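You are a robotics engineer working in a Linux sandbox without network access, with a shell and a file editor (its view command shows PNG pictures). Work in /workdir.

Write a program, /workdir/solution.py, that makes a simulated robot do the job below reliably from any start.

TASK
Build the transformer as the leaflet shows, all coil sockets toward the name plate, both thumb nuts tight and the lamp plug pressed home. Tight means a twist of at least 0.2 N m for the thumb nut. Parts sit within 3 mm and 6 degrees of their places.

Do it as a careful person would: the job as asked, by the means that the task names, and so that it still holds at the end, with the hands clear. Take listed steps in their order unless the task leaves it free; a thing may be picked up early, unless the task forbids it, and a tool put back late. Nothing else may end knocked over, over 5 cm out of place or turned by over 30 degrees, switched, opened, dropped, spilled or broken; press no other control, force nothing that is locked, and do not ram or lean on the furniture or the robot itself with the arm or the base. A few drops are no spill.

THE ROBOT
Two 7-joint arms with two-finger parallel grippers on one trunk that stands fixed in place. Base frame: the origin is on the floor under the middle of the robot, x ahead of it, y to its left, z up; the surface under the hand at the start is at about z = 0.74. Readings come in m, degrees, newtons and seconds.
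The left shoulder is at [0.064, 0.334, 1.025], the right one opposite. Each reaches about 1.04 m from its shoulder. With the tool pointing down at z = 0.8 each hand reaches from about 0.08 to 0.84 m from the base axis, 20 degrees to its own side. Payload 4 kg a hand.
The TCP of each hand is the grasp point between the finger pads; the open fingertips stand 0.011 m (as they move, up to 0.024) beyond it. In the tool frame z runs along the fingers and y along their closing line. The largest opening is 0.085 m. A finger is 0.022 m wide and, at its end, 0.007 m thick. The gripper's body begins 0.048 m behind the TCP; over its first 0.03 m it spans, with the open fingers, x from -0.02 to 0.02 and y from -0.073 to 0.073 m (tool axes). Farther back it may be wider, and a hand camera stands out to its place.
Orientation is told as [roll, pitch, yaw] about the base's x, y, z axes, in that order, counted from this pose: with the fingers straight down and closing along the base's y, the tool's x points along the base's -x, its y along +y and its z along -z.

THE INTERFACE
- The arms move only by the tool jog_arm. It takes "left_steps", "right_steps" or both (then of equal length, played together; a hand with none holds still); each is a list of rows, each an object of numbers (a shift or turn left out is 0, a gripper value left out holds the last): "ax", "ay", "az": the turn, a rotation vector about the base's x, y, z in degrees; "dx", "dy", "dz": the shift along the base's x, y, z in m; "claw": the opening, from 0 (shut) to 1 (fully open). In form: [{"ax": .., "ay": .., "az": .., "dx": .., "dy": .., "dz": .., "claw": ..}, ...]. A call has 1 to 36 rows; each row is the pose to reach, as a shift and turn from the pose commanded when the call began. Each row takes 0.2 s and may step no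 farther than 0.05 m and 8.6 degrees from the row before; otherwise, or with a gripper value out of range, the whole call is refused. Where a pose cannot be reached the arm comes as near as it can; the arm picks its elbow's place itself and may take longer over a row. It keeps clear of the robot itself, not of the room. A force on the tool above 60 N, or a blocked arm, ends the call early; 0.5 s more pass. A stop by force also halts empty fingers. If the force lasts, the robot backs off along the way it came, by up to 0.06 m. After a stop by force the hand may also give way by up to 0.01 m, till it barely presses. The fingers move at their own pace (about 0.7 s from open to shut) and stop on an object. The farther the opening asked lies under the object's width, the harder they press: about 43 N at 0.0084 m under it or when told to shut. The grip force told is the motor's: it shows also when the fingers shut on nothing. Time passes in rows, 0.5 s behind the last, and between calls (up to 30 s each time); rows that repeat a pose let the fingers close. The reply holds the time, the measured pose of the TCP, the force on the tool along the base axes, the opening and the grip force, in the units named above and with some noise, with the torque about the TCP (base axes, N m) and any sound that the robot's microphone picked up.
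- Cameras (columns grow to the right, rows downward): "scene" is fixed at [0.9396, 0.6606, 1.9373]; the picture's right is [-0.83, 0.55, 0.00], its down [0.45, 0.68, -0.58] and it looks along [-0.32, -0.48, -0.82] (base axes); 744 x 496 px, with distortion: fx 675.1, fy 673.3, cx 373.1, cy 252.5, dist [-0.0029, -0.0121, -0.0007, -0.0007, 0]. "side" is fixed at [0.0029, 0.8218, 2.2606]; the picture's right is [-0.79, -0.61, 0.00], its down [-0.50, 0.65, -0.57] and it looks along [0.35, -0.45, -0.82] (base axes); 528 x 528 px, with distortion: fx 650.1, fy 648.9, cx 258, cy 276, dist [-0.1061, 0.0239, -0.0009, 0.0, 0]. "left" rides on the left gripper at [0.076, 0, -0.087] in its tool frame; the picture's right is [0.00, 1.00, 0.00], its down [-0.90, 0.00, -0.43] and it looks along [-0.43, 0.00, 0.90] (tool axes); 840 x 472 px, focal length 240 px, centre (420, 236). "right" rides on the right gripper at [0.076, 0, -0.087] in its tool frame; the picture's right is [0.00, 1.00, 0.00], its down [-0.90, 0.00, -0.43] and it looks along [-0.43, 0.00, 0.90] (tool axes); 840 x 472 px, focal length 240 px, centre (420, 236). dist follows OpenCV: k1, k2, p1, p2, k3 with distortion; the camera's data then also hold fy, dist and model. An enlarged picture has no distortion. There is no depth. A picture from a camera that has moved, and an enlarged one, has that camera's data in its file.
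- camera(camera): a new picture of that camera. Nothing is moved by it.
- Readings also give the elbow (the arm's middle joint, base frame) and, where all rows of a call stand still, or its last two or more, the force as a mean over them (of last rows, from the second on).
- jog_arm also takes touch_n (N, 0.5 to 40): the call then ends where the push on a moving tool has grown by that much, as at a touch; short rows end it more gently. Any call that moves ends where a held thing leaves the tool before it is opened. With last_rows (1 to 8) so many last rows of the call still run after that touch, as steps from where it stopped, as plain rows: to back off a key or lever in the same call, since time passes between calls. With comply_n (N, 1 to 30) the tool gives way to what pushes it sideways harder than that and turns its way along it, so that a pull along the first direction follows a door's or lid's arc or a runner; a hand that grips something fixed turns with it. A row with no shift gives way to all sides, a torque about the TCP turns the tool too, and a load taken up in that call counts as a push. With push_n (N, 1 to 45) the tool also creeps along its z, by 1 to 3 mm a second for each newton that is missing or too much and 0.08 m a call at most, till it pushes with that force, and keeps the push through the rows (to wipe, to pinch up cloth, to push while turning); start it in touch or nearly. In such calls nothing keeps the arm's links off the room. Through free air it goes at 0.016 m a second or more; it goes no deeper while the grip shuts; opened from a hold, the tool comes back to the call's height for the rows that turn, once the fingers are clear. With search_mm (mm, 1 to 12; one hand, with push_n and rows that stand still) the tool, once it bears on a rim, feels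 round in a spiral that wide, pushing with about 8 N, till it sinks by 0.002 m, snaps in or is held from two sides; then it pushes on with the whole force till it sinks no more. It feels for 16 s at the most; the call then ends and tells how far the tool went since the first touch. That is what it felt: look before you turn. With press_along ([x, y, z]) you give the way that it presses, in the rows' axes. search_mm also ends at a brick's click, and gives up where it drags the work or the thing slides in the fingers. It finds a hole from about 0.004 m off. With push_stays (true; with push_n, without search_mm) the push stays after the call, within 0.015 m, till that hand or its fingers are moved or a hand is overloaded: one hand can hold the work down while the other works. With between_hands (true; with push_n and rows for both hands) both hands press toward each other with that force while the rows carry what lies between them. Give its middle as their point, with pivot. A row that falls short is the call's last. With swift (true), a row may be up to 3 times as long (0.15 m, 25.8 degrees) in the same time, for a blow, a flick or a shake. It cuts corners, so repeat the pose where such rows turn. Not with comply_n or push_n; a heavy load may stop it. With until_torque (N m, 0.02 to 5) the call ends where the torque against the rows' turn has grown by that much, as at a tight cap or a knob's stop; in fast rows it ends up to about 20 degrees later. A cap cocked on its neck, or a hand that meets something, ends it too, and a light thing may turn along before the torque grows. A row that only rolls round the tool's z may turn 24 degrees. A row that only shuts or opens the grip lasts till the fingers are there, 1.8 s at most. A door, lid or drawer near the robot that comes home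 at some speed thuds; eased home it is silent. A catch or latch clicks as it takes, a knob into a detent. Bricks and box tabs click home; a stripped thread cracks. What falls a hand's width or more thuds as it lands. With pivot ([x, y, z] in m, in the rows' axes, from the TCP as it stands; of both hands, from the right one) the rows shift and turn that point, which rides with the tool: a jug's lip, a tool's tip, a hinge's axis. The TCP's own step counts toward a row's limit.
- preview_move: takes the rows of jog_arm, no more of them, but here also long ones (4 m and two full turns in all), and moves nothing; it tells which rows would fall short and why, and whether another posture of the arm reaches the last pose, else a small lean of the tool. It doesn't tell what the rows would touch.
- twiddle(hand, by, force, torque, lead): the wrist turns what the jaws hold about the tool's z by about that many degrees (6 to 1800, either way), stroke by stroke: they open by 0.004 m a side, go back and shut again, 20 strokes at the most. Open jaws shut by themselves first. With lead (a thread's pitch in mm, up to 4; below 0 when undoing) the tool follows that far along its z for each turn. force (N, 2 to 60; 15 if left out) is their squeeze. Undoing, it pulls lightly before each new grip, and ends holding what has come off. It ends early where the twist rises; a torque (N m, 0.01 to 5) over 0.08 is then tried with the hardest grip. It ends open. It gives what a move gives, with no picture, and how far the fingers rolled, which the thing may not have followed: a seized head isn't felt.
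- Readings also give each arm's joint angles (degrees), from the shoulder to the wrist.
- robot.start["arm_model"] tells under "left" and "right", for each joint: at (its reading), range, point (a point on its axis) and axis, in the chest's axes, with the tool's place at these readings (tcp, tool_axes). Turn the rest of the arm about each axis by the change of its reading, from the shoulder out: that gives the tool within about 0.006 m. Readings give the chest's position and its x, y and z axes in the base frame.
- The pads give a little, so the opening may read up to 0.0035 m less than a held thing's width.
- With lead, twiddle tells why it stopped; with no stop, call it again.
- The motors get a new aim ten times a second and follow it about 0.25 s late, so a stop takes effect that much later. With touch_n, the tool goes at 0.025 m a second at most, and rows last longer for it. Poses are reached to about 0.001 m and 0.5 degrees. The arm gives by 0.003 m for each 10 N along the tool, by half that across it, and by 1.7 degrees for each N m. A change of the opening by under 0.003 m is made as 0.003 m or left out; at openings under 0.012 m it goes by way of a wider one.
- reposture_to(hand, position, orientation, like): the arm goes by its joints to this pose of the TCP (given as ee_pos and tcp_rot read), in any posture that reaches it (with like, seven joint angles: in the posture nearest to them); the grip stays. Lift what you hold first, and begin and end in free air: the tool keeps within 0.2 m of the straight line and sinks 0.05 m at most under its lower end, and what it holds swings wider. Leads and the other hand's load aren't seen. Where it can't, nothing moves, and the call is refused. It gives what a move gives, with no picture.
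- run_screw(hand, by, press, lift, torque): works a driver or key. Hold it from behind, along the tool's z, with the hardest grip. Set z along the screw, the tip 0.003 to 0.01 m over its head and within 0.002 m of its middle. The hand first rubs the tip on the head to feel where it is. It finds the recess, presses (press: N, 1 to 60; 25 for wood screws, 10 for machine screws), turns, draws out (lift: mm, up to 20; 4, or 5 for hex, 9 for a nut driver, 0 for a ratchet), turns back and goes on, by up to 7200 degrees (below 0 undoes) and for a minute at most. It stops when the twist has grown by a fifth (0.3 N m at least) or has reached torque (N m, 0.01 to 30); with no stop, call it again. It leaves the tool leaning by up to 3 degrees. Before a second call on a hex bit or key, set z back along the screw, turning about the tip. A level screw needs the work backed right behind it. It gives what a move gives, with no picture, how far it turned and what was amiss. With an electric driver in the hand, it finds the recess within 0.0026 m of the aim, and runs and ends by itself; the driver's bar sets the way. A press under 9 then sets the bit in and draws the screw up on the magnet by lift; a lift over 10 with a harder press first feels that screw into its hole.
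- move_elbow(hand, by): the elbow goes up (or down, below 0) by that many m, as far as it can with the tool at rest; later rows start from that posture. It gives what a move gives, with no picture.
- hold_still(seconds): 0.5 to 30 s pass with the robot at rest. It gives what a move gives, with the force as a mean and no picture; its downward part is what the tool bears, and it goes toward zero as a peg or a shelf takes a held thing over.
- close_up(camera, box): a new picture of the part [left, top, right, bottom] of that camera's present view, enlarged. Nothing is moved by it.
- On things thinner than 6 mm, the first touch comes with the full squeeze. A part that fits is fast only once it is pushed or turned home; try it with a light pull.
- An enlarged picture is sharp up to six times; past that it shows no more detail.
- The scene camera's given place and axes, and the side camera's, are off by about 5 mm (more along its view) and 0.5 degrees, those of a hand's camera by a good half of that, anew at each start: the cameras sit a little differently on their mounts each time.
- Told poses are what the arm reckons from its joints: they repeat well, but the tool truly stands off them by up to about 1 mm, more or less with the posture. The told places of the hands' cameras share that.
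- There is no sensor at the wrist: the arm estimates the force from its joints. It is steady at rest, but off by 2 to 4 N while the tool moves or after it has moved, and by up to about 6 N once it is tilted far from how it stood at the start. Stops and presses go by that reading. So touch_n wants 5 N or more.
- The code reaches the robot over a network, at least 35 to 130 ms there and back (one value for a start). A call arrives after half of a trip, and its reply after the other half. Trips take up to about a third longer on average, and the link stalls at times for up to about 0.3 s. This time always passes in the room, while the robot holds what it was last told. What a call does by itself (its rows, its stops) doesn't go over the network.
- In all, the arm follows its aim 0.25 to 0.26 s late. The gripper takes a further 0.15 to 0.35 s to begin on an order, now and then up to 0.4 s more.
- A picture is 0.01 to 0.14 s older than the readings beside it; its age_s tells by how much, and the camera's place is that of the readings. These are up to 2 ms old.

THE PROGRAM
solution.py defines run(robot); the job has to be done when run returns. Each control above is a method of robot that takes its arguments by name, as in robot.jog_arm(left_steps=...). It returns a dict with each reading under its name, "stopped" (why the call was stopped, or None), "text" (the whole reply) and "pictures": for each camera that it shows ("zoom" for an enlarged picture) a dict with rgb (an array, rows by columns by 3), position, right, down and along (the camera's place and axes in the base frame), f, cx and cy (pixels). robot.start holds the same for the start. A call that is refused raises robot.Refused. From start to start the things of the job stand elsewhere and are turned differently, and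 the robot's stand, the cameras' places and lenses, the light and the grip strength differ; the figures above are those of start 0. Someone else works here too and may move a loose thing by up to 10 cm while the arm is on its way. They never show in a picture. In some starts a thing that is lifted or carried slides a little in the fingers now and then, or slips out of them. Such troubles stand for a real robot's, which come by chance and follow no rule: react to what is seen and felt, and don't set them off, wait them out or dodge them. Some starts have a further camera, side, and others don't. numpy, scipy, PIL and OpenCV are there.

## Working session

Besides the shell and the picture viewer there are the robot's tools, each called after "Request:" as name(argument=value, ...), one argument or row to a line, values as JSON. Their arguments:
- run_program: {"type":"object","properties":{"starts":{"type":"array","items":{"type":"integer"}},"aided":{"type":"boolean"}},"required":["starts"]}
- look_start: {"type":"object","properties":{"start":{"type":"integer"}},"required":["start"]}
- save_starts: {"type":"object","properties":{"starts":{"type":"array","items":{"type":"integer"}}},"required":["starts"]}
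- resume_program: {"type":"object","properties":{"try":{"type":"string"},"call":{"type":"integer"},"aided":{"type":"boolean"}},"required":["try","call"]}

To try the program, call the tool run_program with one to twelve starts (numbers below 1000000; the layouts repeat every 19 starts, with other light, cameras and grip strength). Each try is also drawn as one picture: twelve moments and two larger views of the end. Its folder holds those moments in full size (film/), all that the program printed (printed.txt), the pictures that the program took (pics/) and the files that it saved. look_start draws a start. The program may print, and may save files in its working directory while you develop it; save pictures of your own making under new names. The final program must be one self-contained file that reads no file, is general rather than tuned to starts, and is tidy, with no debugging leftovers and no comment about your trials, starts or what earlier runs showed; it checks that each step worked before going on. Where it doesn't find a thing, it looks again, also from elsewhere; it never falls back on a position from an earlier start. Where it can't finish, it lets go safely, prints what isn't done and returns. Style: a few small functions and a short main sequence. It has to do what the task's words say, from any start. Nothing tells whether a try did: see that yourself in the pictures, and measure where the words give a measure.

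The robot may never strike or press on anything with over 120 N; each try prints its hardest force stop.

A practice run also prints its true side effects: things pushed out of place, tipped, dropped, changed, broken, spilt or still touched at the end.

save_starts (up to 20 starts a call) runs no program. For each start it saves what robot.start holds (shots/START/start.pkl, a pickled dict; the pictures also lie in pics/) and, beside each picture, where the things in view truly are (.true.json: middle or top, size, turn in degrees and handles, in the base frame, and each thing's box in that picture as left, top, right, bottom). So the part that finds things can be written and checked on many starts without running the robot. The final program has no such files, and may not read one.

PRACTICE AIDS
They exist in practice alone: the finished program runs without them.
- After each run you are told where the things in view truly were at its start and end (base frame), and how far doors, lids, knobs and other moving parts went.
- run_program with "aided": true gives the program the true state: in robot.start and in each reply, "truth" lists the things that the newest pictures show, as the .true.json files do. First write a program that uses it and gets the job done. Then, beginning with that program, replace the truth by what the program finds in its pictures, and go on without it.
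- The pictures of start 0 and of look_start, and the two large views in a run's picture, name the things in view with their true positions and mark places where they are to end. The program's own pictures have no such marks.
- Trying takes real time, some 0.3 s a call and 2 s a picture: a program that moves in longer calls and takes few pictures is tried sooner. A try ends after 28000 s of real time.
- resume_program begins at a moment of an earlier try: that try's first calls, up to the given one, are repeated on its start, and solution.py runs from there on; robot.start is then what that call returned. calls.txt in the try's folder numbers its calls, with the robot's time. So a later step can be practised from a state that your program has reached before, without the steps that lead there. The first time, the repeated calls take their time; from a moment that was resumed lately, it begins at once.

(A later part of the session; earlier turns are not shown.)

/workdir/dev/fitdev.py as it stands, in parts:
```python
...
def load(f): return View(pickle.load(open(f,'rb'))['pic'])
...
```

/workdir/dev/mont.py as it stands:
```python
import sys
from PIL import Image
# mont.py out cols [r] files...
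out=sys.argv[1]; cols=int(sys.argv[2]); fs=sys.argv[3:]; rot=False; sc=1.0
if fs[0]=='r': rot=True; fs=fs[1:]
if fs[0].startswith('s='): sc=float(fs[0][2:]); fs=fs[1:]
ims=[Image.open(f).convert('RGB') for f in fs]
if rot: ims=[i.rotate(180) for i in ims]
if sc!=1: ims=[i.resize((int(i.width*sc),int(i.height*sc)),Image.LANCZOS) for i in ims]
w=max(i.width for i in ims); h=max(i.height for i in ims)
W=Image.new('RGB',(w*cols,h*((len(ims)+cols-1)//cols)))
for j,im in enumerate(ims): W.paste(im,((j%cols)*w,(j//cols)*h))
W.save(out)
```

Request:
run_program(
  starts=[0,2,3,5,6,7,12],
)

```text
start 0: the program ran to its end; ended at 42 s after 14 calls; force stops 0; side effects: none; picture: runs/009_start0/film.png
truly, at the start (base frame, m): horseshoe core middle [0.739, 0.243, 0.776], turned -174.0 degrees; red coil middle [0.715, 0.154, 0.764], turned 140.0 degrees; green coil middle [0.755, 0.05, 0.752], turned 74.0 degrees; yellow coil middle [0.597, -0.187, 0.752], turned 168.0 degrees; iron yoke middle [0.522, 0.334, 0.75], turned 81.0 degrees; clamp bar middle [0.448, 0.048, 0.745], turned -152.0 degrees; thumb nut middle [0.613, 0.269, 0.747], turned -151.0 degrees; thumb nut middle [0.608, -0.269, 0.747], turned 101.0 degrees; lamp plug middle [0.437, -0.134, 0.749], turned -129.0 degrees; blue resistor middle [0.537, 0.607, 0.765], turned -90.0 degrees; white link plug middle [0.599, 0.607, 0.765], turned -90.0 degrees
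truly, at the end (base frame, m): horseshoe core middle [0.739, 0.243, 0.776], turned -174.0 degrees; red coil middle [0.715, 0.154, 0.764], turned 140.0 degrees; green coil middle [0.755, 0.05, 0.752], turned 74.0 degrees; yellow coil middle [0.597, -0.187, 0.752], turned 168.0 degrees; iron yoke middle [0.522, 0.334, 0.75], turned 81.0 degrees; clamp bar middle [0.448, 0.048, 0.745], turned -152.0 degrees; thumb nut middle [0.613, 0.269, 0.747], turned -151.0 degrees; thumb nut middle [0.608, -0.269, 0.747], turned 101.0 degrees; lamp plug middle [0.437, -0.134, 0.749], turned -129.0 degrees; blue resistor middle [0.537, 0.607, 0.765], turned -90.0 degrees; white link plug middle [0.599, 0.607, 0.765], turned -90.0 degrees
t: 10.9
left_ee_pos: [0.3016, 0.499, 1.0505]
left_tcp_rot: [0.1, 0.0, -180.0]
left_ft_force: [-0.2, -0.2, 1.0]
left_moment: [0.03, -0.07, 0.05]
left_finger_gap: 0.0852
left_finger_force: 0.1
left_joint angles: [-30.2, -1.2, 5.0, 107.0, 0.0, 74.2, 35.2]
left_elbow: [0.05, 0.3309, 1.4449]
right_ee_pos: [0.4417, -0.1285, 1.1214]
right_tcp_rot: [0.0, -0.1, -0.1]
right_ft_force: [1.5, -0.4, -0.4]
right_moment: [0.19, -0.05, -0.14]
right_finger_gap: 0.0852
right_finger_force: 0.0
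right_joint angles: [6.3, 18.9, -32.0, 72.8, 10.0, 91.0, 143.2]
right_elbow: [0.1931, -0.3221, 1.4239]
chest position: [0.0001, 0.0, 1.0247]
chest axes: [[1.0, 0.0, 0.0], [0.0, 1.0, 0.0], [0.0, 0.0, 1.0]]
t: 17.1
left_ee_pos: [0.3008, 0.4997, 1.0503]
left_tcp_rot: [0.1, 0.0, -180.0]
left_ft_force: [0.0, 0.4, -0.2]
left_moment: [0.0, -0.01, 0.01]
left_finger_gap: 0.0852
left_finger_force: 0.1
left_joint angles: [-30.2, -1.2, 5.2, 107.0, 0.1, 74.2, 35.3]
left_elbow: [0.05, 0.3309, 1.4449]
right_ee_pos: [0.2999, -0.4995, 1.0502]
right_tcp_rot: [0.1, -0.1, -179.9]
right_ft_force: [1.3, -1.5, -0.5]
right_moment: [0.17, 0.12, 0.11]
right_finger_gap: 0.0852
right_finger_force: 0.1
right_joint angles: [-28.9, -1.3, 6.4, 107.1, 0.3, 74.2, 35.2]
right_elbow: [0.0501, -0.33, 1.4449]
chest position: [0.0001, 0.0, 1.0247]
chest axes: [[1.0, 0.0, 0.0], [0.0, 1.0, 0.0], [0.0, 0.0, 1.0]]
right [  5.3  18.9 -23.   84.6   7.4  78.  -28.6] [ 22.  17.   0.  85.  -0.  78. -22.] 21.2
right [  7.2  35.1 -19.2  64.3  17.6  68.5 -26.3] [ 18.  34.   0.  65.   5.  67. -19.] 24.3
right [-39.2  -0.9  -3.8 106.8   0.   74.2  35.3] [-34.  -1.   0. 107.   0.  74.  34.] 29.4
left [  4.8  19.  -23.8  84.7   7.7  78.  -29. ] [ 22.  17.   0.  86.  -0.  77. -22.] 33.5
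left [  6.9  35.4 -19.8  63.9  18.2  69.  -26.4] [ 18.  33.   0.  65.   5.  67. -19.] 36.6
left [-3.980e+01 -1.300e+00 -4.400e+00  1.073e+02 -1.000e-01  7.370e+01
  3.560e+01] [-35.  -2.   0. 108.  -0.  74.  35.] 41.6

start 2: the program ran to its end; ended at 37 s after 14 calls; force stops 0; side effects: none; picture: runs/009_start2/film.png
truly, at the start (base frame, m): horseshoe core middle [0.611, 0.287, 0.776], turned -110.0 degrees; red coil middle [0.761, 0.161, 0.764], turned -90.0 degrees; green coil middle [0.364, -0.095, 0.752], turned 73.0 degrees; yellow coil middle [0.558, -0.379, 0.752], turned 26.0 degrees; iron yoke middle [0.717, -0.173, 0.75], turned -136.0 degrees; clamp bar middle [0.483, 0.069, 0.745], turned 37.0 degrees; thumb nut middle [0.543, 0.175, 0.747], turned 176.0 degrees; thumb nut middle [0.526, -0.288, 0.747], turned 155.0 degrees; lamp plug middle [0.371, -0.244, 0.749], turned -58.0 degrees
truly, at the end (base frame, m): horseshoe core middle [0.611, 0.287, 0.776], turned -110.0 degrees; red coil middle [0.761, 0.161, 0.764], turned -90.0 degrees; green coil middle [0.364, -0.095, 0.752], turned 73.0 degrees; yellow coil middle [0.558, -0.379, 0.752], turned 26.0 degrees; iron yoke middle [0.717, -0.173, 0.75], turned -136.0 degrees; clamp bar middle [0.483, 0.069, 0.745], turned 37.0 degrees; thumb nut middle [0.543, 0.175, 0.747], turned 176.0 degrees; thumb nut middle [0.526, -0.288, 0.747], turned 155.0 degrees; lamp plug middle [0.371, -0.244, 0.749], turned -58.0 degrees; blue resistor middle [0.487, 0.507, 0.765], turned -90.0 degrees; white link plug middle [0.549, 0.507, 0.765], turned -90.0 degrees; parts holder middle [0.58, 0.54, 0.75], turned -90.0 degrees; black transistor middle [0.611, 0.509, 0.765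], turned -90.0 degrees
t: 6.2
left_ee_pos: [0.3012, 0.5, 1.0499]
left_tcp_rot: [0.1, -0.1, 179.9]
left_ft_force: [-0.1, 0.4, -0.2]
left_moment: [0.13, -0.12, -0.1]
left_finger_gap: 0.0851
left_finger_force: 0.1
left_joint angles: [-27.1, -1.2, 8.2, 107.1, 0.2, 74.2, 35.3]
left_elbow: [0.051, 0.3311, 1.4452]
right_ee_pos: [0.4096, -0.208, 1.1101]
right_tcp_rot: [0.1, -0.1, 0.0]
right_ft_force: [0.5, -0.7, 0.2]
right_moment: [0.0, 0.02, -0.06]
right_finger_gap: 0.0851
right_finger_force: 0.0
right_joint angles: [-29.1, 16.5, -64.4, 84.9, 14.8, 87.8, 145.2]
right_elbow: [0.155, -0.3929, 1.4301]
chest position: [0.0, -0.0001, 1.0249]
chest axes: [[1.0, 0.0, 0.0], [0.0, 1.0, 0.0], [0.0, 0.0, 1.0]]
t: 12.5
left_ee_pos: [0.3012, 0.4999, 1.0498]
left_tcp_rot: [0.1, -0.1, 179.9]
left_ft_force: [-1.5, 1.1, -0.8]
left_moment: [0.02, -0.36, -0.11]
left_finger_gap: 0.0851
left_finger_force: 0.1
left_joint angles: [-27.1, -1.2, 8.2, 107.1, 0.2, 74.2, 35.4]
left_elbow: [0.051, 0.3311, 1.4452]
right_ee_pos: [0.3005, -0.4993, 1.0499]
right_tcp_rot: [-0.1, 0.1, -179.9]
right_ft_force: [-0.4, 0.0, -1.4]
right_moment: [-0.04, -0.13, -0.05]
right_finger_gap: 0.0851
right_finger_force: 0.1
right_joint angles: [-46.2, -0.9, -10.5, 106.7, -0.2, 74.1, 35.9]
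right_elbow: [0.0511, -0.328, 1.445]
chest position: [0.0, -0.0001, 1.0249]
chest axes: [[1.0, 0.0, 0.0], [0.0, 1.0, 0.0], [0.0, 0.0, 1.0]]
right [ -2.5  20.8 -34.9  84.2  11.9  78.9 -32.9] [ 22.  18.   0.  84.   0.  78. -22.] 16.6
right [  2.3  36.9 -29.6  63.7  24.8  70.4 -30.6] [ 17.  34.   0.  64.   5.  68. -19.] 19.7
right [-5.140e+01 -9.000e-01 -1.560e+01  1.067e+02 -1.000e-01  7.400e+01
  3.560e+01] [-34.  -1.   0. 107.   0.  74.  34.] 24.8
left [  9.6  18.2 -16.7  84.8   5.2  77.9 -26.5] [ 23.  17.   0.  85.  -0.  78. -22.] 28.9
left [ 10.8  34.3 -12.   64.5  12.9  67.9 -23.5] [ 18.  34.   0.  65.   5.  67. -19.] 31.9
left [-33.7  -1.3   1.6 107.2   0.   73.9  35.3] [-34.  -2.   0. 108.  -0.  74.  35.] 37.0

start 3: the program ran to its end; ended at 38 s after 14 calls; force stops 0; side effects: none; picture: runs/009_start3/film.png
truly, at the start (base frame, m): horseshoe core middle [0.671, -0.087, 0.776], turned -94.0 degrees; red coil middle [0.549, 0.117, 0.764], turned 151.0 degrees; green coil middle [0.554, -0.244, 0.752], turned -156.0 degrees; yellow coil middle [0.437, -0.186, 0.752], turned 104.0 degrees; iron yoke middle [0.629, 0.293, 0.75], turned 34.0 degrees; clamp bar middle [0.373, 0.118, 0.745], turned -31.0 degrees; thumb nut middle [0.727, 0.103, 0.747], turned 115.0 degrees; thumb nut middle [0.462, -0.076, 0.747], turned -100.0 degrees; lamp plug middle [0.624, -0.471, 0.749], turned -176.0 degrees; lamp holder middle [0.64, -0.34, 0.75], turned -90.0 degrees
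truly, at the end (base frame, m): horseshoe core middle [0.671, -0.087, 0.776], turned -94.0 degrees; red coil middle [0.549, 0.117, 0.764], turned 151.0 degrees; green coil middle [0.554, -0.244, 0.752], turned -156.0 degrees; yellow coil middle [0.437, -0.186, 0.752], turned 104.0 degrees; iron yoke middle [0.629, 0.293, 0.75], turned 34.0 degrees; clamp bar middle [0.373, 0.118, 0.745], turned -31.0 degrees; thumb nut middle [0.727, 0.103, 0.747], turned 115.0 degrees; thumb nut middle [0.462, -0.076, 0.747], turned -100.0 degrees; lamp plug middle [0.624, -0.471, 0.749], turned -176.0 degrees; blue resistor middle [0.487, 0.557, 0.765], turned -90.0 degrees; white link plug middle [0.549, 0.557, 0.765], turned -90.0 degrees; parts holder middle [0.58, 0.59, 0.75], turned -90.0 degrees; black transistor middle [0.611, 0.559, 0.765], turned -90.0 degrees
t: 6.2
left_ee_pos: [0.3014, 0.499, 1.0495]
left_tcp_rot: [-0.2, -0.1, 179.9]
left_ft_force: [-0.1, -0.9, 1.3]
left_moment: [0.14, 0.16, -0.05]
left_finger_gap: 0.0853
left_finger_force: 0.0
left_joint angles: [-25.4, -1.3, 9.3, 107.3, 0.5, 74.0, 34.8]
left_elbow: [0.05, 0.3311, 1.4452]
right_ee_pos: [0.4561, -0.296, 1.0574]
right_tcp_rot: [0.0, -0.1, 0.0]
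right_ft_force: [-1.2, -1.3, 0.5]
right_moment: [0.36, -0.18, 0.09]
right_finger_gap: 0.0853
right_finger_force: 0.0
right_joint angles: [-44.0, 31.2, -79.3, 88.7, 30.8, 85.6, 143.9]
right_elbow: [0.2058, -0.4849, 1.388]
chest position: [-0.0, 0.0001, 1.0249]
chest axes: [[1.0, 0.0, 0.0], [0.0, 1.0, 0.0], [0.0, 0.0, 1.0]]
t: 12.5
left_ee_pos: [0.3016, 0.4989, 1.0495]
left_tcp_rot: [-0.2, -0.1, 179.8]
left_ft_force: [-1.5, -1.6, 1.5]
left_moment: [0.12, -0.09, -0.13]
left_finger_gap: 0.0853
left_finger_force: 0.1
left_joint angles: [-25.4, -1.3, 9.3, 107.3, 0.5, 74.0, 34.8]
left_elbow: [0.05, 0.3311, 1.4452]
right_ee_pos: [0.3013, -0.5004, 1.0498]
right_tcp_rot: [0.2, 0.1, -179.9]
right_ft_force: [0.8, -0.7, -0.4]
right_moment: [0.06, 0.4, -0.1]
right_finger_gap: 0.0853
right_finger_force: 0.0
right_joint angles: [-47.4, -0.8, -11.8, 106.7, -0.1, 73.9, 35.8]
right_elbow: [0.051, -0.3279, 1.445]
chest position: [-0.0, 0.0001, 1.0249]
chest axes: [[1.0, 0.0, 0.0], [0.0, 1.0, 0.0], [0.0, 0.0, 1.0]]
right [ -3.7  20.8 -36.5  84.4  12.4  78.6 -33.4] [ 22.  18.   0.  85.  -0.  78. -22.] 16.7
right [  2.5  36.9 -28.9  63.5  24.   70.5 -29.8] [ 17.  35.   0.  63.   4.  68. -18.] 19.9
right [-53.1  -0.7 -17.3 106.6  -0.2  74.   35.8] [-34.  -1.   0. 107.   0.  74.  34.] 25.2
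left [ 10.5  18.2 -15.5  84.6   4.7  77.9 -26.2] [ 22.  17.   0.  85.  -0.  78. -22.] 29.4
left [ 11.4  34.6 -11.   63.9  12.   68.2 -22.8] [ 18.  34.   0.  64.   5.  68. -19.] 32.8
left [-30.1  -1.5   5.1 107.4   0.   73.8  35.3] [-35.  -2.   0. 108.  -0.  74.  35.] 38.1

start 5: the program ran to its end; ended at 37 s after 14 calls; force stops 0; side effects: none; picture: runs/009_start5/film.png
truly, at the start (base frame, m): horseshoe core middle [0.428, 0.032, 0.776], turned 42.0 degrees; red coil middle [0.702, 0.048, 0.764], turned -72.0 degrees; green coil middle [0.592, -0.174, 0.752], turned -119.0 degrees; yellow coil middle [0.539, -0.289, 0.752], turned 132.0 degrees; iron yoke middle [0.389, 0.234, 0.75], turned 98.0 degrees; clamp bar middle [0.414, -0.164, 0.745], turned -3.0 degrees; thumb nut middle [0.604, 0.277, 0.747], turned -105.0 degrees; thumb nut middle [0.432, -0.102, 0.747], turned 30.0 degrees; lamp plug middle [0.728, -0.159, 0.749], turned -152.0 degrees; lamp holder middle [0.64, -0.29, 0.75], turned -90.0 degrees
truly, at the end (base frame, m): horseshoe core middle [0.428, 0.032, 0.776], turned 42.0 degrees; red coil middle [0.702, 0.048, 0.764], turned -72.0 degrees; green coil middle [0.592, -0.174, 0.752], turned -119.0 degrees; yellow coil middle [0.539, -0.289, 0.752], turned 132.0 degrees; iron yoke middle [0.389, 0.234, 0.75], turned 98.0 degrees; clamp bar middle [0.414, -0.164, 0.745], turned -3.0 degrees; thumb nut middle [0.604, 0.277, 0.747], turned -105.0 degrees; thumb nut middle [0.432, -0.102, 0.747], turned 30.0 degrees; lamp plug middle [0.728, -0.159, 0.749], turned -152.0 degrees; blue resistor middle [0.487, 0.607, 0.765], turned -90.0 degrees; white link plug middle [0.549, 0.607, 0.765], turned -90.0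 degrees; black transistor middle [0.611, 0.609, 0.765], turned -90.0 degrees; parts holder middle [0.58, 0.64, 0.75], turned -90.0 degrees
t: 6.6
left_ee_pos: [0.2994, 0.4992, 1.0497]
left_tcp_rot: [0.0, -0.1, 179.8]
left_ft_force: [-1.0, -1.7, 0.5]
left_moment: [0.27, -0.23, 0.05]
left_finger_gap: 0.085
left_finger_force: 0.0
left_joint angles: [-27.2, -1.5, 8.0, 107.3, 0.3, 74.1, 35.3]
left_elbow: [0.0489, 0.3299, 1.445]
right_ee_pos: [0.4278, -0.1691, 1.0664]
right_tcp_rot: [0.0, -0.1, 0.0]
right_ft_force: [-0.2, -0.2, 0.3]
right_moment: [0.01, 0.03, 0.0]
right_finger_gap: 0.085
right_finger_force: 0.0
right_joint angles: [-12.7, 19.0, -50.2, 87.0, 14.8, 80.8, 141.7]
right_elbow: [0.1881, -0.3673, 1.424]
chest position: [0.0002, -0.0002, 1.0248]
chest axes: [[1.0, 0.0, 0.0], [0.0, 1.0, 0.0], [0.0, 0.0, 1.0]]
t: 12.6
left_ee_pos: [0.2996, 0.4991, 1.0497]
left_tcp_rot: [0.0, -0.1, 179.8]
left_ft_force: [-0.1, -0.6, -0.4]
left_moment: [-0.08, 0.0, -0.12]
left_finger_gap: 0.085
left_finger_force: 0.0
left_joint angles: [-27.2, -1.4, 8.0, 107.3, 0.3, 74.2, 35.3]
left_elbow: [0.0489, 0.3299, 1.445]
right_ee_pos: [0.3002, -0.5006, 1.0502]
right_tcp_rot: [-0.1, 0.1, -180.0]
right_ft_force: [0.3, -0.6, -1.5]
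right_moment: [0.3, 0.02, 0.0]
right_finger_gap: 0.085
right_finger_force: 0.0
right_joint angles: [-41.6, -0.9, -5.7, 106.8, -0.2, 74.2, 36.0]
right_elbow: [0.0508, -0.3289, 1.445]
chest position: [0.0002, -0.0002, 1.0248]
chest axes: [[1.0, 0.0, 0.0], [0.0, 1.0, 0.0], [0.0, 0.0, 1.0]]
right [ -0.3  20.  -31.3  84.4  10.4  78.5 -31.5] [ 22.  18.   0.  85.  -0.  78. -22.] 16.8
right [  4.7  36.2 -24.5  63.5  21.3  70.1 -28.1] [ 18.  34.   0.  64.   5.  68. -19.] 19.8
right [-47.3  -0.9 -11.3 106.6  -0.3  74.   35.9] [-34.  -2.   0. 107.  -0.  74.  34.] 24.9
left [  9.4  18.2 -17.   84.8   5.1  77.6 -27. ] [ 22.  17.   0.  85.  -0.  77. -23.] 29.1
left [ 10.9  34.6 -12.3  63.9  13.2  68.6 -23.7] [ 18.  34.   0.  64.   5.  68. -19.] 32.1
left [-33.6  -1.4   2.  107.4  -0.2  73.8  36.1] [-35.  -2.   0. 108.  -0.  74.  35.] 37.2

start 6: the program ran to its end; ended at 38 s after 14 calls; force stops 0; side effects: none; picture: runs/009_start6/film.png
truly, at the start (base frame, m): horseshoe core middle [0.671, 0.361, 0.776], turned -125.0 degrees; red coil middle [0.652, 0.184, 0.764], turned 30.0 degrees; green coil middle [0.728, -0.146, 0.752], turned -86.0 degrees; yellow coil middle [0.629, -0.447, 0.752], turned -63.0 degrees; iron yoke middle [0.463, 0.085, 0.75], turned -5.0 degrees; clamp bar middle [0.435, -0.009, 0.745], turned 21.0 degrees; thumb nut middle [0.503, 0.148, 0.747], turned 154.0 degrees; thumb nut middle [0.67, -0.252, 0.747], turned 106.0 degrees; lamp plug middle [0.508, -0.165, 0.749], turned -180.0 degrees; blue resistor middle [0.537, 0.557, 0.765], turned -90.0 degrees; white link plug middle [0.599, 0.557, 0.765], turned -90.0 degrees
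truly, at the end (base frame, m): horseshoe core middle [0.671, 0.361, 0.776], turned -125.0 degrees; red coil middle [0.652, 0.184, 0.764], turned 30.0 degrees; green coil middle [0.728, -0.146, 0.752], turned -86.0 degrees; yellow coil middle [0.629, -0.447, 0.752], turned -63.0 degrees; iron yoke middle [0.463, 0.085, 0.75], turned -5.0 degrees; clamp bar middle [0.435, -0.009, 0.745], turned 21.0 degrees; thumb nut middle [0.503, 0.148, 0.747], turned 154.0 degrees; thumb nut middle [0.67, -0.252, 0.747], turned 106.0 degrees; lamp plug middle [0.508, -0.165, 0.749], turned -180.0 degrees; blue resistor middle [0.537, 0.557, 0.765], turned -90.0 degrees; white link plug middle [0.599, 0.557, 0.765], turned -90.0 degrees
t: 6.7
left_ee_pos: [0.3008, 0.5, 1.0505]
left_tcp_rot: [-0.1, -0.1, 179.9]
left_ft_force: [-0.1, -0.6, -0.4]
left_moment: [0.12, -0.13, 0.19]
left_finger_gap: 0.0853
left_finger_force: 0.0
left_joint angles: [-43.5, -0.8, -8.0, 106.6, 0.0, 74.3, 35.6]
left_elbow: [0.051, 0.329, 1.4461]
right_ee_pos: [0.4375, -0.142, 1.1264]
right_tcp_rot: [0.0, 0.0, 0.0]
right_ft_force: [0.0, 2.0, -0.9]
right_moment: [-0.36, -0.09, -0.04]
right_finger_gap: 0.0853
right_finger_force: 0.1
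right_joint angles: [5.4, 17.3, -30.4, 73.6, 8.6, 91.4, 145.6]
right_elbow: [0.1819, -0.325, 1.428]
chest position: [0.0001, -0.0001, 1.0248]
chest axes: [[1.0, 0.0, 0.0], [0.0, 1.0, 0.0], [0.0, 0.0, 1.0]]
t: 13.0
left_ee_pos: [0.301, 0.4999, 1.0505]
left_tcp_rot: [-0.1, -0.1, 179.8]
left_ft_force: [-0.9, 1.0, -0.9]
left_moment: [-0.25, -0.04, 0.17]
left_finger_gap: 0.0853
left_finger_force: 0.0
left_joint angles: [-43.4, -0.8, -8.0, 106.6, 0.0, 74.3, 35.6]
left_elbow: [0.051, 0.329, 1.4461]
right_ee_pos: [0.3006, -0.5002, 1.0498]
right_tcp_rot: [0.1, -0.2, -179.8]
right_ft_force: [1.1, 1.1, 0.4]
right_moment: [-0.1, 0.15, -0.05]
right_finger_gap: 0.0853
right_finger_force: 0.0
right_joint angles: [-29.4, -1.1, 5.8, 107.0, 0.4, 74.2, 35.3]
right_elbow: [0.051, -0.331, 1.4449]
chest position: [0.0001, -0.0001, 1.0248]
chest axes: [[1.0, 0.0, 0.0], [0.0, 1.0, 0.0], [0.0, 0.0, 1.0]]
right [  4.7  19.  -23.6  84.4   7.5  78.1 -29. ] [ 22.  17.   0.  85.  -0.  78. -23.] 17.1
right [  7.8  35.1 -18.   64.2  17.1  68.6 -25.6] [ 18.  34.   0.  65.   5.  67. -19.] 20.1
right [-40.3  -1.1  -4.5 106.9  -0.4  74.   35.8] [-35.  -2.   0. 108.  -0.  74.  35.] 25.2
left [ -1.1  20.3 -32.7  84.5  10.9  78.3 -32.1] [ 22.  18.   0.  85.  -0.  77. -22.] 29.4
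left [  3.4  36.5 -27.4  63.8  23.4  70.  -29.9] [ 18.  34.   0.  64.   5.  68. -19.] 32.4
left [-4.860e+01 -9.000e-01 -1.300e+01  1.067e+02 -1.000e-01  7.410e+01
  3.540e+01] [-34.  -1.   0. 107.   0.  74.  34.] 37.5

start 7: the program ran to its end; ended at 38 s after 14 calls; force stops 0; side effects: none; picture: runs/009_start7/film.png
truly, at the start (base frame, m): horseshoe core middle [0.661, 0.301, 0.776], turned -121.0 degrees; red coil middle [0.522, 0.236, 0.764], turned -96.0 degrees; green coil middle [0.701, 0.053, 0.752], turned 51.0 degrees; yellow coil middle [0.791, -0.3, 0.752], turned -170.0 degrees; iron yoke middle [0.743, 0.245, 0.75], turned 83.0 degrees; clamp bar middle [0.375, 0.007, 0.745], turned -175.0 degrees; thumb nut middle [0.54, 0.313, 0.747], turned 117.0 degrees; thumb nut middle [0.543, -0.137, 0.747], turned -29.0 degrees; lamp plug middle [0.552, -0.305, 0.749], turned 170.0 degrees; lamp holder middle [0.64, -0.24, 0.75], turned -90.0 degrees; blue resistor middle [0.487, 0.657, 0.765], turned -90.0 degrees
truly, at the end (base frame, m): horseshoe core middle [0.661, 0.301, 0.776], turned -121.0 degrees; red coil middle [0.522, 0.236, 0.764], turned -96.0 degrees; green coil middle [0.701, 0.053, 0.752], turned 51.0 degrees; yellow coil middle [0.791, -0.3, 0.752], turned -170.0 degrees; iron yoke middle [0.743, 0.245, 0.75], turned 83.0 degrees; clamp bar middle [0.375, 0.007, 0.745], turned -175.0 degrees; thumb nut middle [0.54, 0.313, 0.747], turned 117.0 degrees; thumb nut middle [0.543, -0.137, 0.747], turned -29.0 degrees; lamp plug middle [0.552, -0.305, 0.749], turned 170.0 degrees; blue resistor middle [0.487, 0.657, 0.765], turned -90.0 degrees; white link plug middle [0.549, 0.657, 0.765], turned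 -90.0 degrees; black transistor middle [0.611, 0.659, 0.765], turned -90.0 degrees
t: 7.7
left_ee_pos: [0.3007, 0.4991, 1.0504]
left_tcp_rot: [0.0, 0.1, -180.0]
left_ft_force: [-1.0, -1.5, 0.1]
left_moment: [0.29, -0.11, -0.01]
left_finger_gap: 0.0851
left_finger_force: 0.0
left_joint angles: [-22.8, -1.6, 12.3, 107.3, 0.2, 74.1, 35.1]
left_elbow: [0.0482, 0.331, 1.4451]
right_ee_pos: [0.4461, -0.1105, 1.0467]
right_tcp_rot: [0.0, 0.0, 0.0]
right_ft_force: [-0.3, -0.6, 0.4]
right_moment: [0.05, -0.01, -0.17]
right_finger_gap: 0.0851
right_finger_force: 0.0
right_joint angles: [7.7, 22.2, -32.3, 82.3, 11.9, 78.9, 139.6]
right_elbow: [0.2148, -0.315, 1.4159]
chest position: [0.0001, -0.0001, 1.0249]
chest axes: [[1.0, 0.0, 0.0], [0.0, 1.0, 0.0], [0.0, 0.0, 1.0]]
t: 13.6
left_ee_pos: [0.3008, 0.499, 1.0506]
left_tcp_rot: [0.0, 0.1, 180.0]
left_ft_force: [-1.0, -0.4, -0.6]
left_moment: [0.07, -0.2, -0.13]
left_finger_gap: 0.0851
left_finger_force: 0.0
left_joint angles: [-22.8, -1.6, 12.3, 107.3, 0.3, 74.1, 35.1]
left_elbow: [0.0482, 0.331, 1.4451]
right_ee_pos: [0.3004, -0.5002, 1.0505]
right_tcp_rot: [0.1, -0.2, -179.7]
right_ft_force: [0.6, -1.0, -1.1]
right_moment: [0.18, 0.14, -0.14]
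right_finger_gap: 0.0851
right_finger_force: 0.2
right_joint angles: [-27.9, -1.2, 7.3, 107.0, 0.4, 74.3, 35.4]
right_elbow: [0.051, -0.3309, 1.4448]
chest position: [0.0001, -0.0001, 1.0249]
chest axes: [[1.0, 0.0, 0.0], [0.0, 1.0, 0.0], [0.0, 0.0, 1.0]]
right [  4.5  18.7 -24.1  84.9   7.8  77.8 -29.3] [ 23.  17.   0.  85.   0.  77. -23.] 17.8
right [  7.7  35.2 -18.3  63.9  17.2  69.  -26. ] [ 18.  34.   0.  64.   5.  68. -19.] 20.9
right [-41.   -1.   -5.2 106.7  -0.2  74.3  35.9] [-35.  -2.   0. 107.  -0.  74.  35.] 26.0
left [ 12.2  17.8 -13.3  85.    4.2  77.5 -25.8] [ 22.  16.   0.  86.   0.  77. -22.] 30.1
left [ 12.3  34.1  -9.2  64.5  10.7  67.9 -21.9] [ 17.  33.   0.  66.   5.  67. -18.] 33.2
left [-28.2  -1.5   6.7 107.2   0.2  74.2  34.9] [-36.  -1.   0. 107.   0.  74.  36.] 38.3

start 12: the program ran to its end; ended at 38 s after 14 calls; force stops 0; side effects: none; picture: runs/009_start12/film.png
truly, at the start (base frame, m): horseshoe core middle [0.707, 0.256, 0.776], turned -76.0 degrees; red coil middle [0.754, 0.109, 0.764], turned 175.0 degrees; green coil middle [0.775, -0.086, 0.752], turned 141.0 degrees; yellow coil middle [0.871, -0.236, 0.752], turned 175.0 degrees; iron yoke middle [0.707, 0.432, 0.75], turned 167.0 degrees; clamp bar middle [0.436, 0.062, 0.745], turned -127.0 degrees; thumb nut middle [0.76, 0.177, 0.747], turned 10.0 degrees; thumb nut middle [0.595, -0.159, 0.747], turned -96.0 degrees; lamp plug middle [0.551, 0.018, 0.749], turned -154.0 degrees; lamp holder middle [0.69, -0.24, 0.75], turned -90.0 degrees
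truly, at the end (base frame, m): horseshoe core middle [0.707, 0.256, 0.776], turned -76.0 degrees; red coil middle [0.754, 0.109, 0.764], turned 175.0 degrees; green coil middle [0.775, -0.086, 0.752], turned 141.0 degrees; yellow coil middle [0.871, -0.236, 0.752], turned 175.0 degrees; iron yoke middle [0.707, 0.432, 0.75], turned 167.0 degrees; clamp bar middle [0.436, 0.062, 0.745], turned -127.0 degrees; thumb nut middle [0.76, 0.177, 0.747], turned 10.0 degrees; thumb nut middle [0.595, -0.159, 0.747], turned -96.0 degrees; lamp plug middle [0.551, 0.018, 0.749], turned -154.0 degrees; blue resistor middle [0.537, 0.657, 0.765], turned -90.0 degrees; white link plug middle [0.599, 0.657, 0.765], turned -90.0 degrees
t: 7.6
left_ee_pos: [0.2996, 0.4987, 1.0499]
left_tcp_rot: [0.0, 0.1, -179.9]
left_ft_force: [0.2, 1.4, -0.5]
left_moment: [-0.13, 0.01, 0.15]
left_finger_gap: 0.0853
left_finger_force: 0.1
left_joint angles: [-23.9, -1.7, 11.3, 107.5, 0.3, 74.0, 35.0]
left_elbow: [0.0481, 0.331, 1.445]
right_ee_pos: [0.4415, -0.1284, 1.0801]
right_tcp_rot: [0.0, 0.0, 0.1]
right_ft_force: [0.2, -0.4, 0.0]
right_moment: [0.35, 0.14, 0.1]
right_finger_gap: 0.0853
right_finger_force: 0.1
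right_joint angles: [5.0, 19.6, -33.0, 79.7, 10.5, 83.8, 142.6]
right_elbow: [0.198, -0.3241, 1.422]
chest position: [-0.0, -0.0001, 1.0247]
chest axes: [[1.0, 0.0, 0.0], [0.0, 1.0, 0.0], [0.0, 0.0, 1.0]]
t: 13.7
left_ee_pos: [0.2997, 0.4987, 1.0502]
left_tcp_rot: [0.0, 0.2, -179.9]
left_ft_force: [1.3, -0.5, 0.4]
left_moment: [0.2, 0.33, -0.02]
left_finger_gap: 0.0853
left_finger_force: 0.0
left_joint angles: [-23.8, -1.7, 11.3, 107.5, 0.3, 74.0, 35.0]
left_elbow: [0.0471, 0.3302, 1.4451]
right_ee_pos: [0.3001, -0.5008, 1.05]
right_tcp_rot: [-0.1, 0.0, 179.8]
right_ft_force: [-0.4, -0.2, 0.1]
right_moment: [0.3, -0.02, 0.03]
right_finger_gap: 0.0853
right_finger_force: 0.0
right_joint angles: [-29.5, -1.2, 6.1, 107.1, 0.0, 74.2, 35.5]
right_elbow: [0.0501, -0.3309, 1.4449]
chest position: [-0.0, -0.0001, 1.0247]
chest axes: [[1.0, 0.0, 0.0], [0.0, 1.0, 0.0], [0.0, 0.0, 1.0]]
right [  4.5  19.  -24.   84.5   7.7  78.3 -28.6] [ 23.  17.   0.  85.  -0.  78. -22.] 17.9
right [  7.8  35.  -18.1  64.3  17.2  68.6 -26.3] [ 18.  34.   0.  64.   5.  67. -19.] 20.9
right [-4.05e+01 -1.10e+00 -4.80e+00  1.07e+02 -1.00e-01  7.39e+01  3.59e+01] [-34.  -2.   0. 108.   0.  74.  35.] 26.0
left [ 11.5  17.8 -14.3  85.    4.6  77.6 -26.2] [ 22.  16.   0.  86.   0.  77. -22.] 30.2
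left [ 11.8  34.1 -10.1  64.6  11.4  67.8 -22.3] [ 17.  33.   0.  66.   5.  67. -18.] 33.2
left [-29.3  -1.3   6.  107.2   0.2  74.3  35.3] [-36.  -1.   0. 107.   0.  74.  36.] 38.3
```

```bash
cd /workdir && python3 dev/mont.py /tmp/m.png 2 r $(ls runs/009_start3/pics/*.png | grep -v 000_ | grep -v zoom)
```

```text
(no output)
```

View /tmp/m.png

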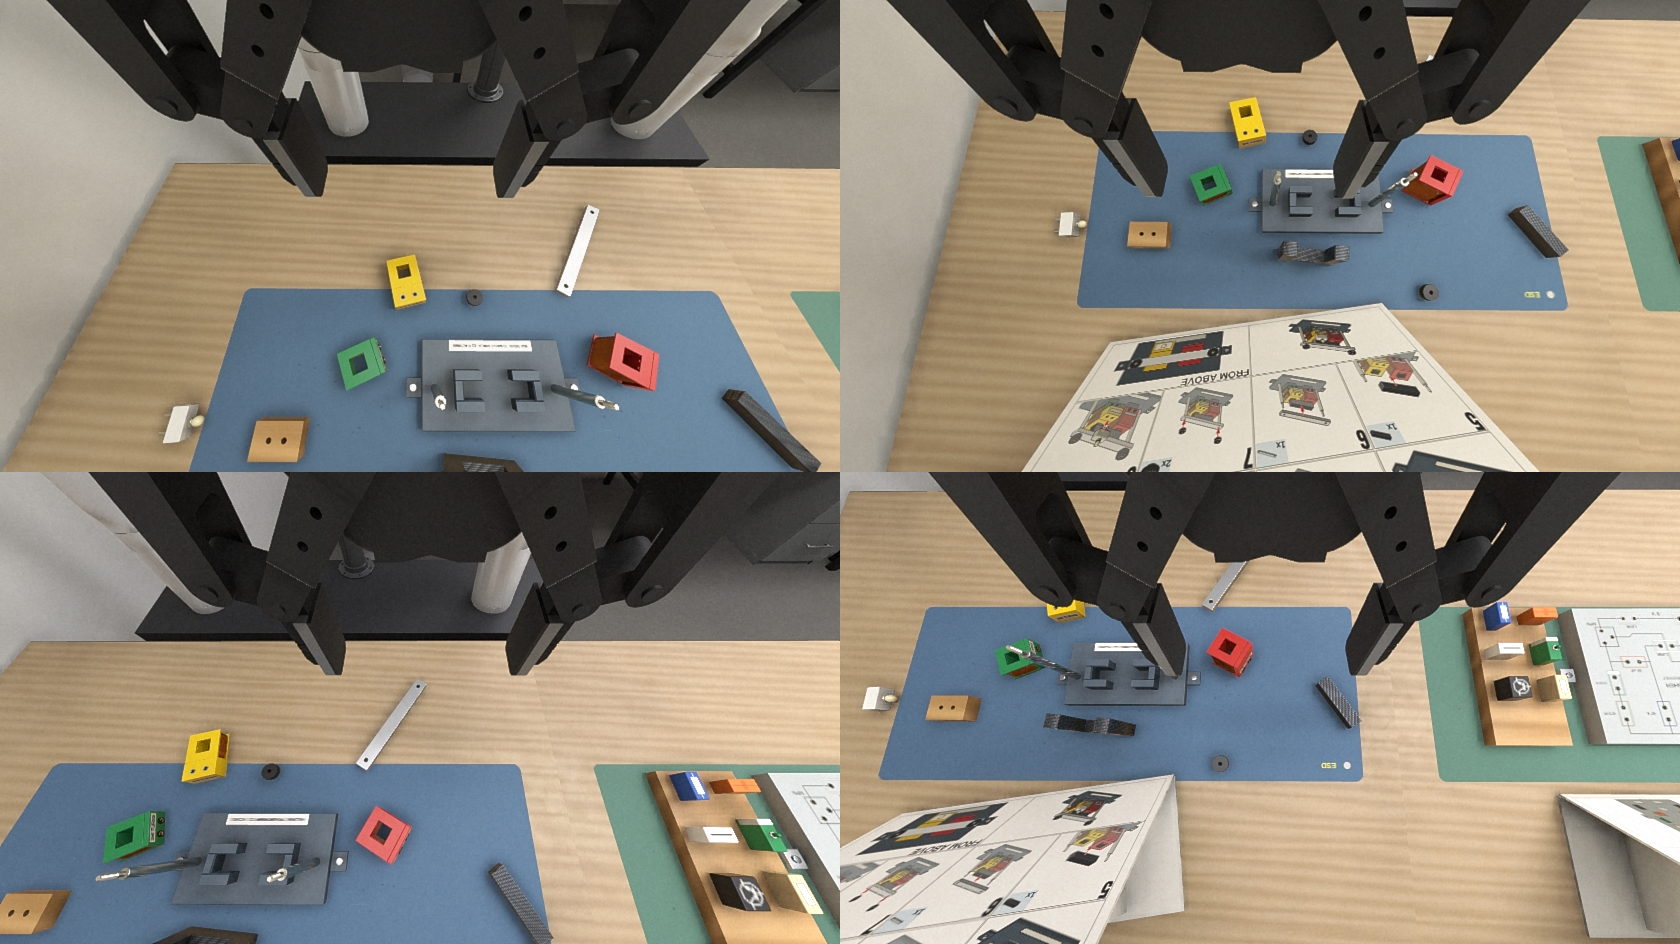

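```bash
cd /workdir && python3 - <<'E'
import json,glob
for s in (0,3):
    d=json.load(open(f'shots/{s}/pics/000_scene.true.json'))
    print(type(d), (d[0] if isinstance(d,list) else list(d.items())[0]))
E
cat /tmp/lay.py | head -20
cat > dev/truth.py <<'E'
import json,glob,numpy as np
def layout(s):
    out={}
    for f in sorted(glob.glob(f'/workdir/shots/{s%19}/pics/*.true.json')):
        d=json.load(open(f)); d=d if isinstance(d,list) else d.get('things',d)
        for t in d:
            m=t.get('middle',t.get('top')); out[(t['name'],tuple(m))]=t
    return list(out.values())
E
```

```text
<class 'dict'> ('time_s', 0.0)
<class 'dict'> ('time_s', 0.0)
import json,pickle,glob
for i in range(19):
    th={}
    for f in glob.glob(f'shots/{i}/pics/*.true.json'):
        for t in json.load(open(f))['things']:
            th[(t['name'],tuple(t['centre']))]=t
    s=pickle.load(open(f'shots/{i}/start.pkl','rb'))
    print(i,s['left_ee_pos'],s['right_ee_pos'],s['chest position'],s['pictures']['scene']['position'],s['pictures']['scene']['f'],s['pictures']['left']['f'])
    print('   ','; '.join(f"{k[0].replace('horseshoe ','').replace(' coil','').replace('thumb ','').replace('iron ','').replace('clamp ','').replace('lamp ','')} {t['centre'][0]:.2f},{t['centre'][1]:.2f},{t['centre'][2]:.3f} y{t['yaw']:.0f}"+(f" t{t['tilt']}" if t['tilt'] else '') for k,t in sorted(th.items()) if abs(t['centre'][1])<0.5))
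```

```bash
cd /workdir && cat dev/fitbase2.py dev/fitdev.py; sed -n '/^def run/,$p' runs/005_start0/solution.py
cat > dev/truth.py <<'E'
import json,glob,numpy as np
def layout(s):
    out={}
    for f in sorted(glob.glob(f'/workdir/shots/{s%19}/pics/*.true.json')):
        for t in json.load(open(f))['things']: out[(t['name'],tuple(t['centre']))]=t
    return list(out.values())
E
```

```text
from fitbase import *
from arm_ns import *
D='/workdir/runs/005_start0/'
g0={'x0': -60, 'x1': 46.5, 'y': 98.3, 'h': 15.0, 'lx0': -59.8, 'lx1': -45.5, 'ly': 59.8, 'cxi': 11.9, 'cxo': 22.7, 'cyi': 20.1, 'cyo': 55.5, 'ey': 44.9, 'ex': 10.4, 'ch': 34.8, 'sy': 81.6, 'sr': 5.4, 'sh': 106.3, 'tr': 2.8, 'th': 126.9, 'ty': 111.4, 'tsr': 4.5, 'tsh': 10.6}
out={}
for h in 'rl':
    V=[load(D+f'{h}{i}.pkl') for i in range(11)]
    B=frame((.635,-.01,.738),(0,0,.2)); m0=frame(np.array([-2.5,1.8,-1.7])*MM,(.06,.26,-.4)) if h=='r' else np.eye(4)
    def place(i,x):
        e=x[10+6*i:16+6*i]
        return inv(V[i].told@m0@frame(x[:3]*MM,x[3:6]))@B@frame(x[6:9]*MM,(0,0,x[9]))@frame(e[:3]*MM,e[3:])
    sx=np.r_[5,5,5,1,1,1,9,9,3,3,np.tile([.3,.3,.3,.05,.05,.05],len(V))]
    x0=np.zeros(len(sx))
    if h=='l':
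        _,x0=solve(V,mk,g0,None,iters=((20,12),(14,8),(8,4)),place=place,x0=x0,sx=sx,fix=list(g0))
    g,x=solve(V,mk,g0,None,iters=((14,8),(8,4),(4,2),(3,1.5)),place=place,x0=x0,sx=sx)
    m=m0@frame(x[:3]*MM,x[3:6]); Bf=B@frame(x[6:9]*MM,(0,0,x[9])); out[h]=(m,Bf)
    print({k:round(v,1) for k,v in g.items()}); print('mount',m[:3,3]*1000,turn_of(m),'base',Bf[:3,3]*1000,turn_of(Bf)); print(x[10:].reshape(-1,6))
pickle.dump(out,open('/tmp/cal.pkl','wb'))
sh=mk(g)
cv2.imwrite('/tmp/a.png',np.vstack([np.hstack([draw(V[i],sh,place(i,x)) for i in r]) for r in ((0,5),)]))
import sys,pickle,json; sys.path.insert(0,'/workdir/dev')
from geo import *
from scipy.optimize import least_squares
np.set_printoptions(precision=2,suppress=True,linewidth=200)
class View:
    def __init__(s,p):
        s.rgb=p['rgb']; s.f=p['f']; s.c=np.array([p['cx'],p['cy']])
        T=np.eye(4); T[:3,:3]=Rotation.from_matrix(np.c_[p['right'],p['down'],p['along']]).as_matrix(); T[:3,3]=p['position']; s.told=T
        s.feat=cv2.GaussianBlur(np.log(s.rgb.astype(np.float32)+25),(0,0),0.8)
    def px(s,P): return s.f*P[...,:2]/P[...,2:]+s.c-0.5
def load(f): return View(pickle.load(open(f,'rb'))['pic'])
def profile(v,u,n,R):
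    k=np.arange(-R-1,R+2); t=n@[[0,1],[-1,0]]; pr=0
    for a in (-2,0,2):
        g=(u[:,None]+n[:,None]*k[None,:,None]+a*t[:,None]).astype(np.float32)
        pr=pr+cv2.remap(v.feat,g[...,0],g[...,1],cv2.INTER_LINEAR,borderMode=cv2.BORDER_REPLICATE)/3
    return np.linalg.norm(pr[:,2:]-pr[:,:-2],axis=2)
def match(v,sh,T,R,sig):
    idx=np.nonzero(sh.seen_from(inv(T)[:3,3]))[0]
    P=carry(T,sh.points[idx]); u=v.px(P); t=unit(v.px(P+1e-4*sh.tangents[idx]@T[:3,:3].T)-u); n=t@[[0,-1],[1,0]]
    ok=(u>3).all(1)&(u<[v.rgb.shape[1]-3,v.rgb.shape[0]-3]).all(1)&(P[:,2]>0.02); idx,u,n=idx[ok],u[ok],n[ok]
    r=profile(v,u,n,R); k=np.arange(-R,R+1)
    pk=np.zeros_like(r,bool); pk[:,1:-1]=(r[:,1:-1]>=r[:,:-2])&(r[:,1:-1]>r[:,2:])
    sc=pk*r/(r+0.15)*np.exp(-.5*(k/sig)**2); j=np.clip(sc.argmax(1),1,2*R-1); i=np.arange(len(j))
    a,b,c=r[i,j-1],r[i,j],r[i,j+1]; d=k[j]+np.clip(0.5*(a-c)/(a-2*b+c-1e-9),-.5,.5)
    ok=(b>0.06)&pk[i,j]
    return idx[ok],(u+n*d[:,None])[ok],n[ok],(b/(b+.15))[ok]
def draw(v,sh,T,img=None,k=1):
    img=cv2.resize(v.rgb[:,:,::-1],None,fx=k,fy=k,interpolation=cv2.INTER_CUBIC) if img is None else img
    for u in v.px(carry(T,sh.points[sh.seen_from(inv(T)[:3,3])])):
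        u=(u+.5)*k-.5
        if np.abs(u).max()<5000: cv2.circle(img,(int(round(u[0]*8)),int(round(u[1]*8))),6,(255,0,255),-1,cv2.LINE_AA,3)
    return img
def run(robot):
    L,R=Arm(robot,'left'),Arm(robot,'right')
    B=np.array([.635,-.008,.78])
    for a,o in ((R,L),(L,R)):
        s=SIDE[a.name]
        T=tool((.35,-s*.45,1.05),180); o.repose(T); tell(o,T,'park')
        a.call('hold_still',seconds=.5)
        i=0
        for at,yaw,pitch in [((.62,0,.95),0,0),((.54,0,.95),0,0),((.54,.1*s,.95),0,0),((.54,-.1*s,.95),0,0),((.56,0,1.05),0,0),((.6,0,.9),0,-20),
                             ((.62,0,.95),180,0),((.55,0,.95),180,0),((.6,0,.95),90,0),((.6,0,.95),-90,0),((.6,.08*s,.92),90*s,-20)]:
            T=tool(at,yaw,pitch)
            if not a.reaches(T): print('no',at,yaw,pitch,a.posture(T)); i+=1; continue
            if i==0: a.repose(T); tell(a,T,'rep')
            a.go(T); tell(a,T)
            a.call('hold_still',seconds=.5); tell(a,T,'held')
            snap(a,f'{a.name[0]}{i}',B,.09 if yaw%180==0 else .12); i+=1
            if i in (2,7): snap(a,f'{a.name[0]}f{i}',carry(a.pose,[0,0,-.005]),.036)
    T=tool((.45,.1,1.03),90,-55); L.repose(T); tell(L,T)
    T=tool((.45,.1,1.03),-90,-55); L.repose(T); tell(L,T)
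    for k,(yaw,g) in enumerate([(90,.085),(90,.048),(90,.02),(180,.02)]):
        T=tool((.45,-.1,.97),yaw); R.go(T,gap=g); R.call('hold_still',seconds=1); tell(R,T); L.call('hold_still',seconds=.5)
        snap(L,f'g{k}',(.45,-.1,1.04),.11)
```

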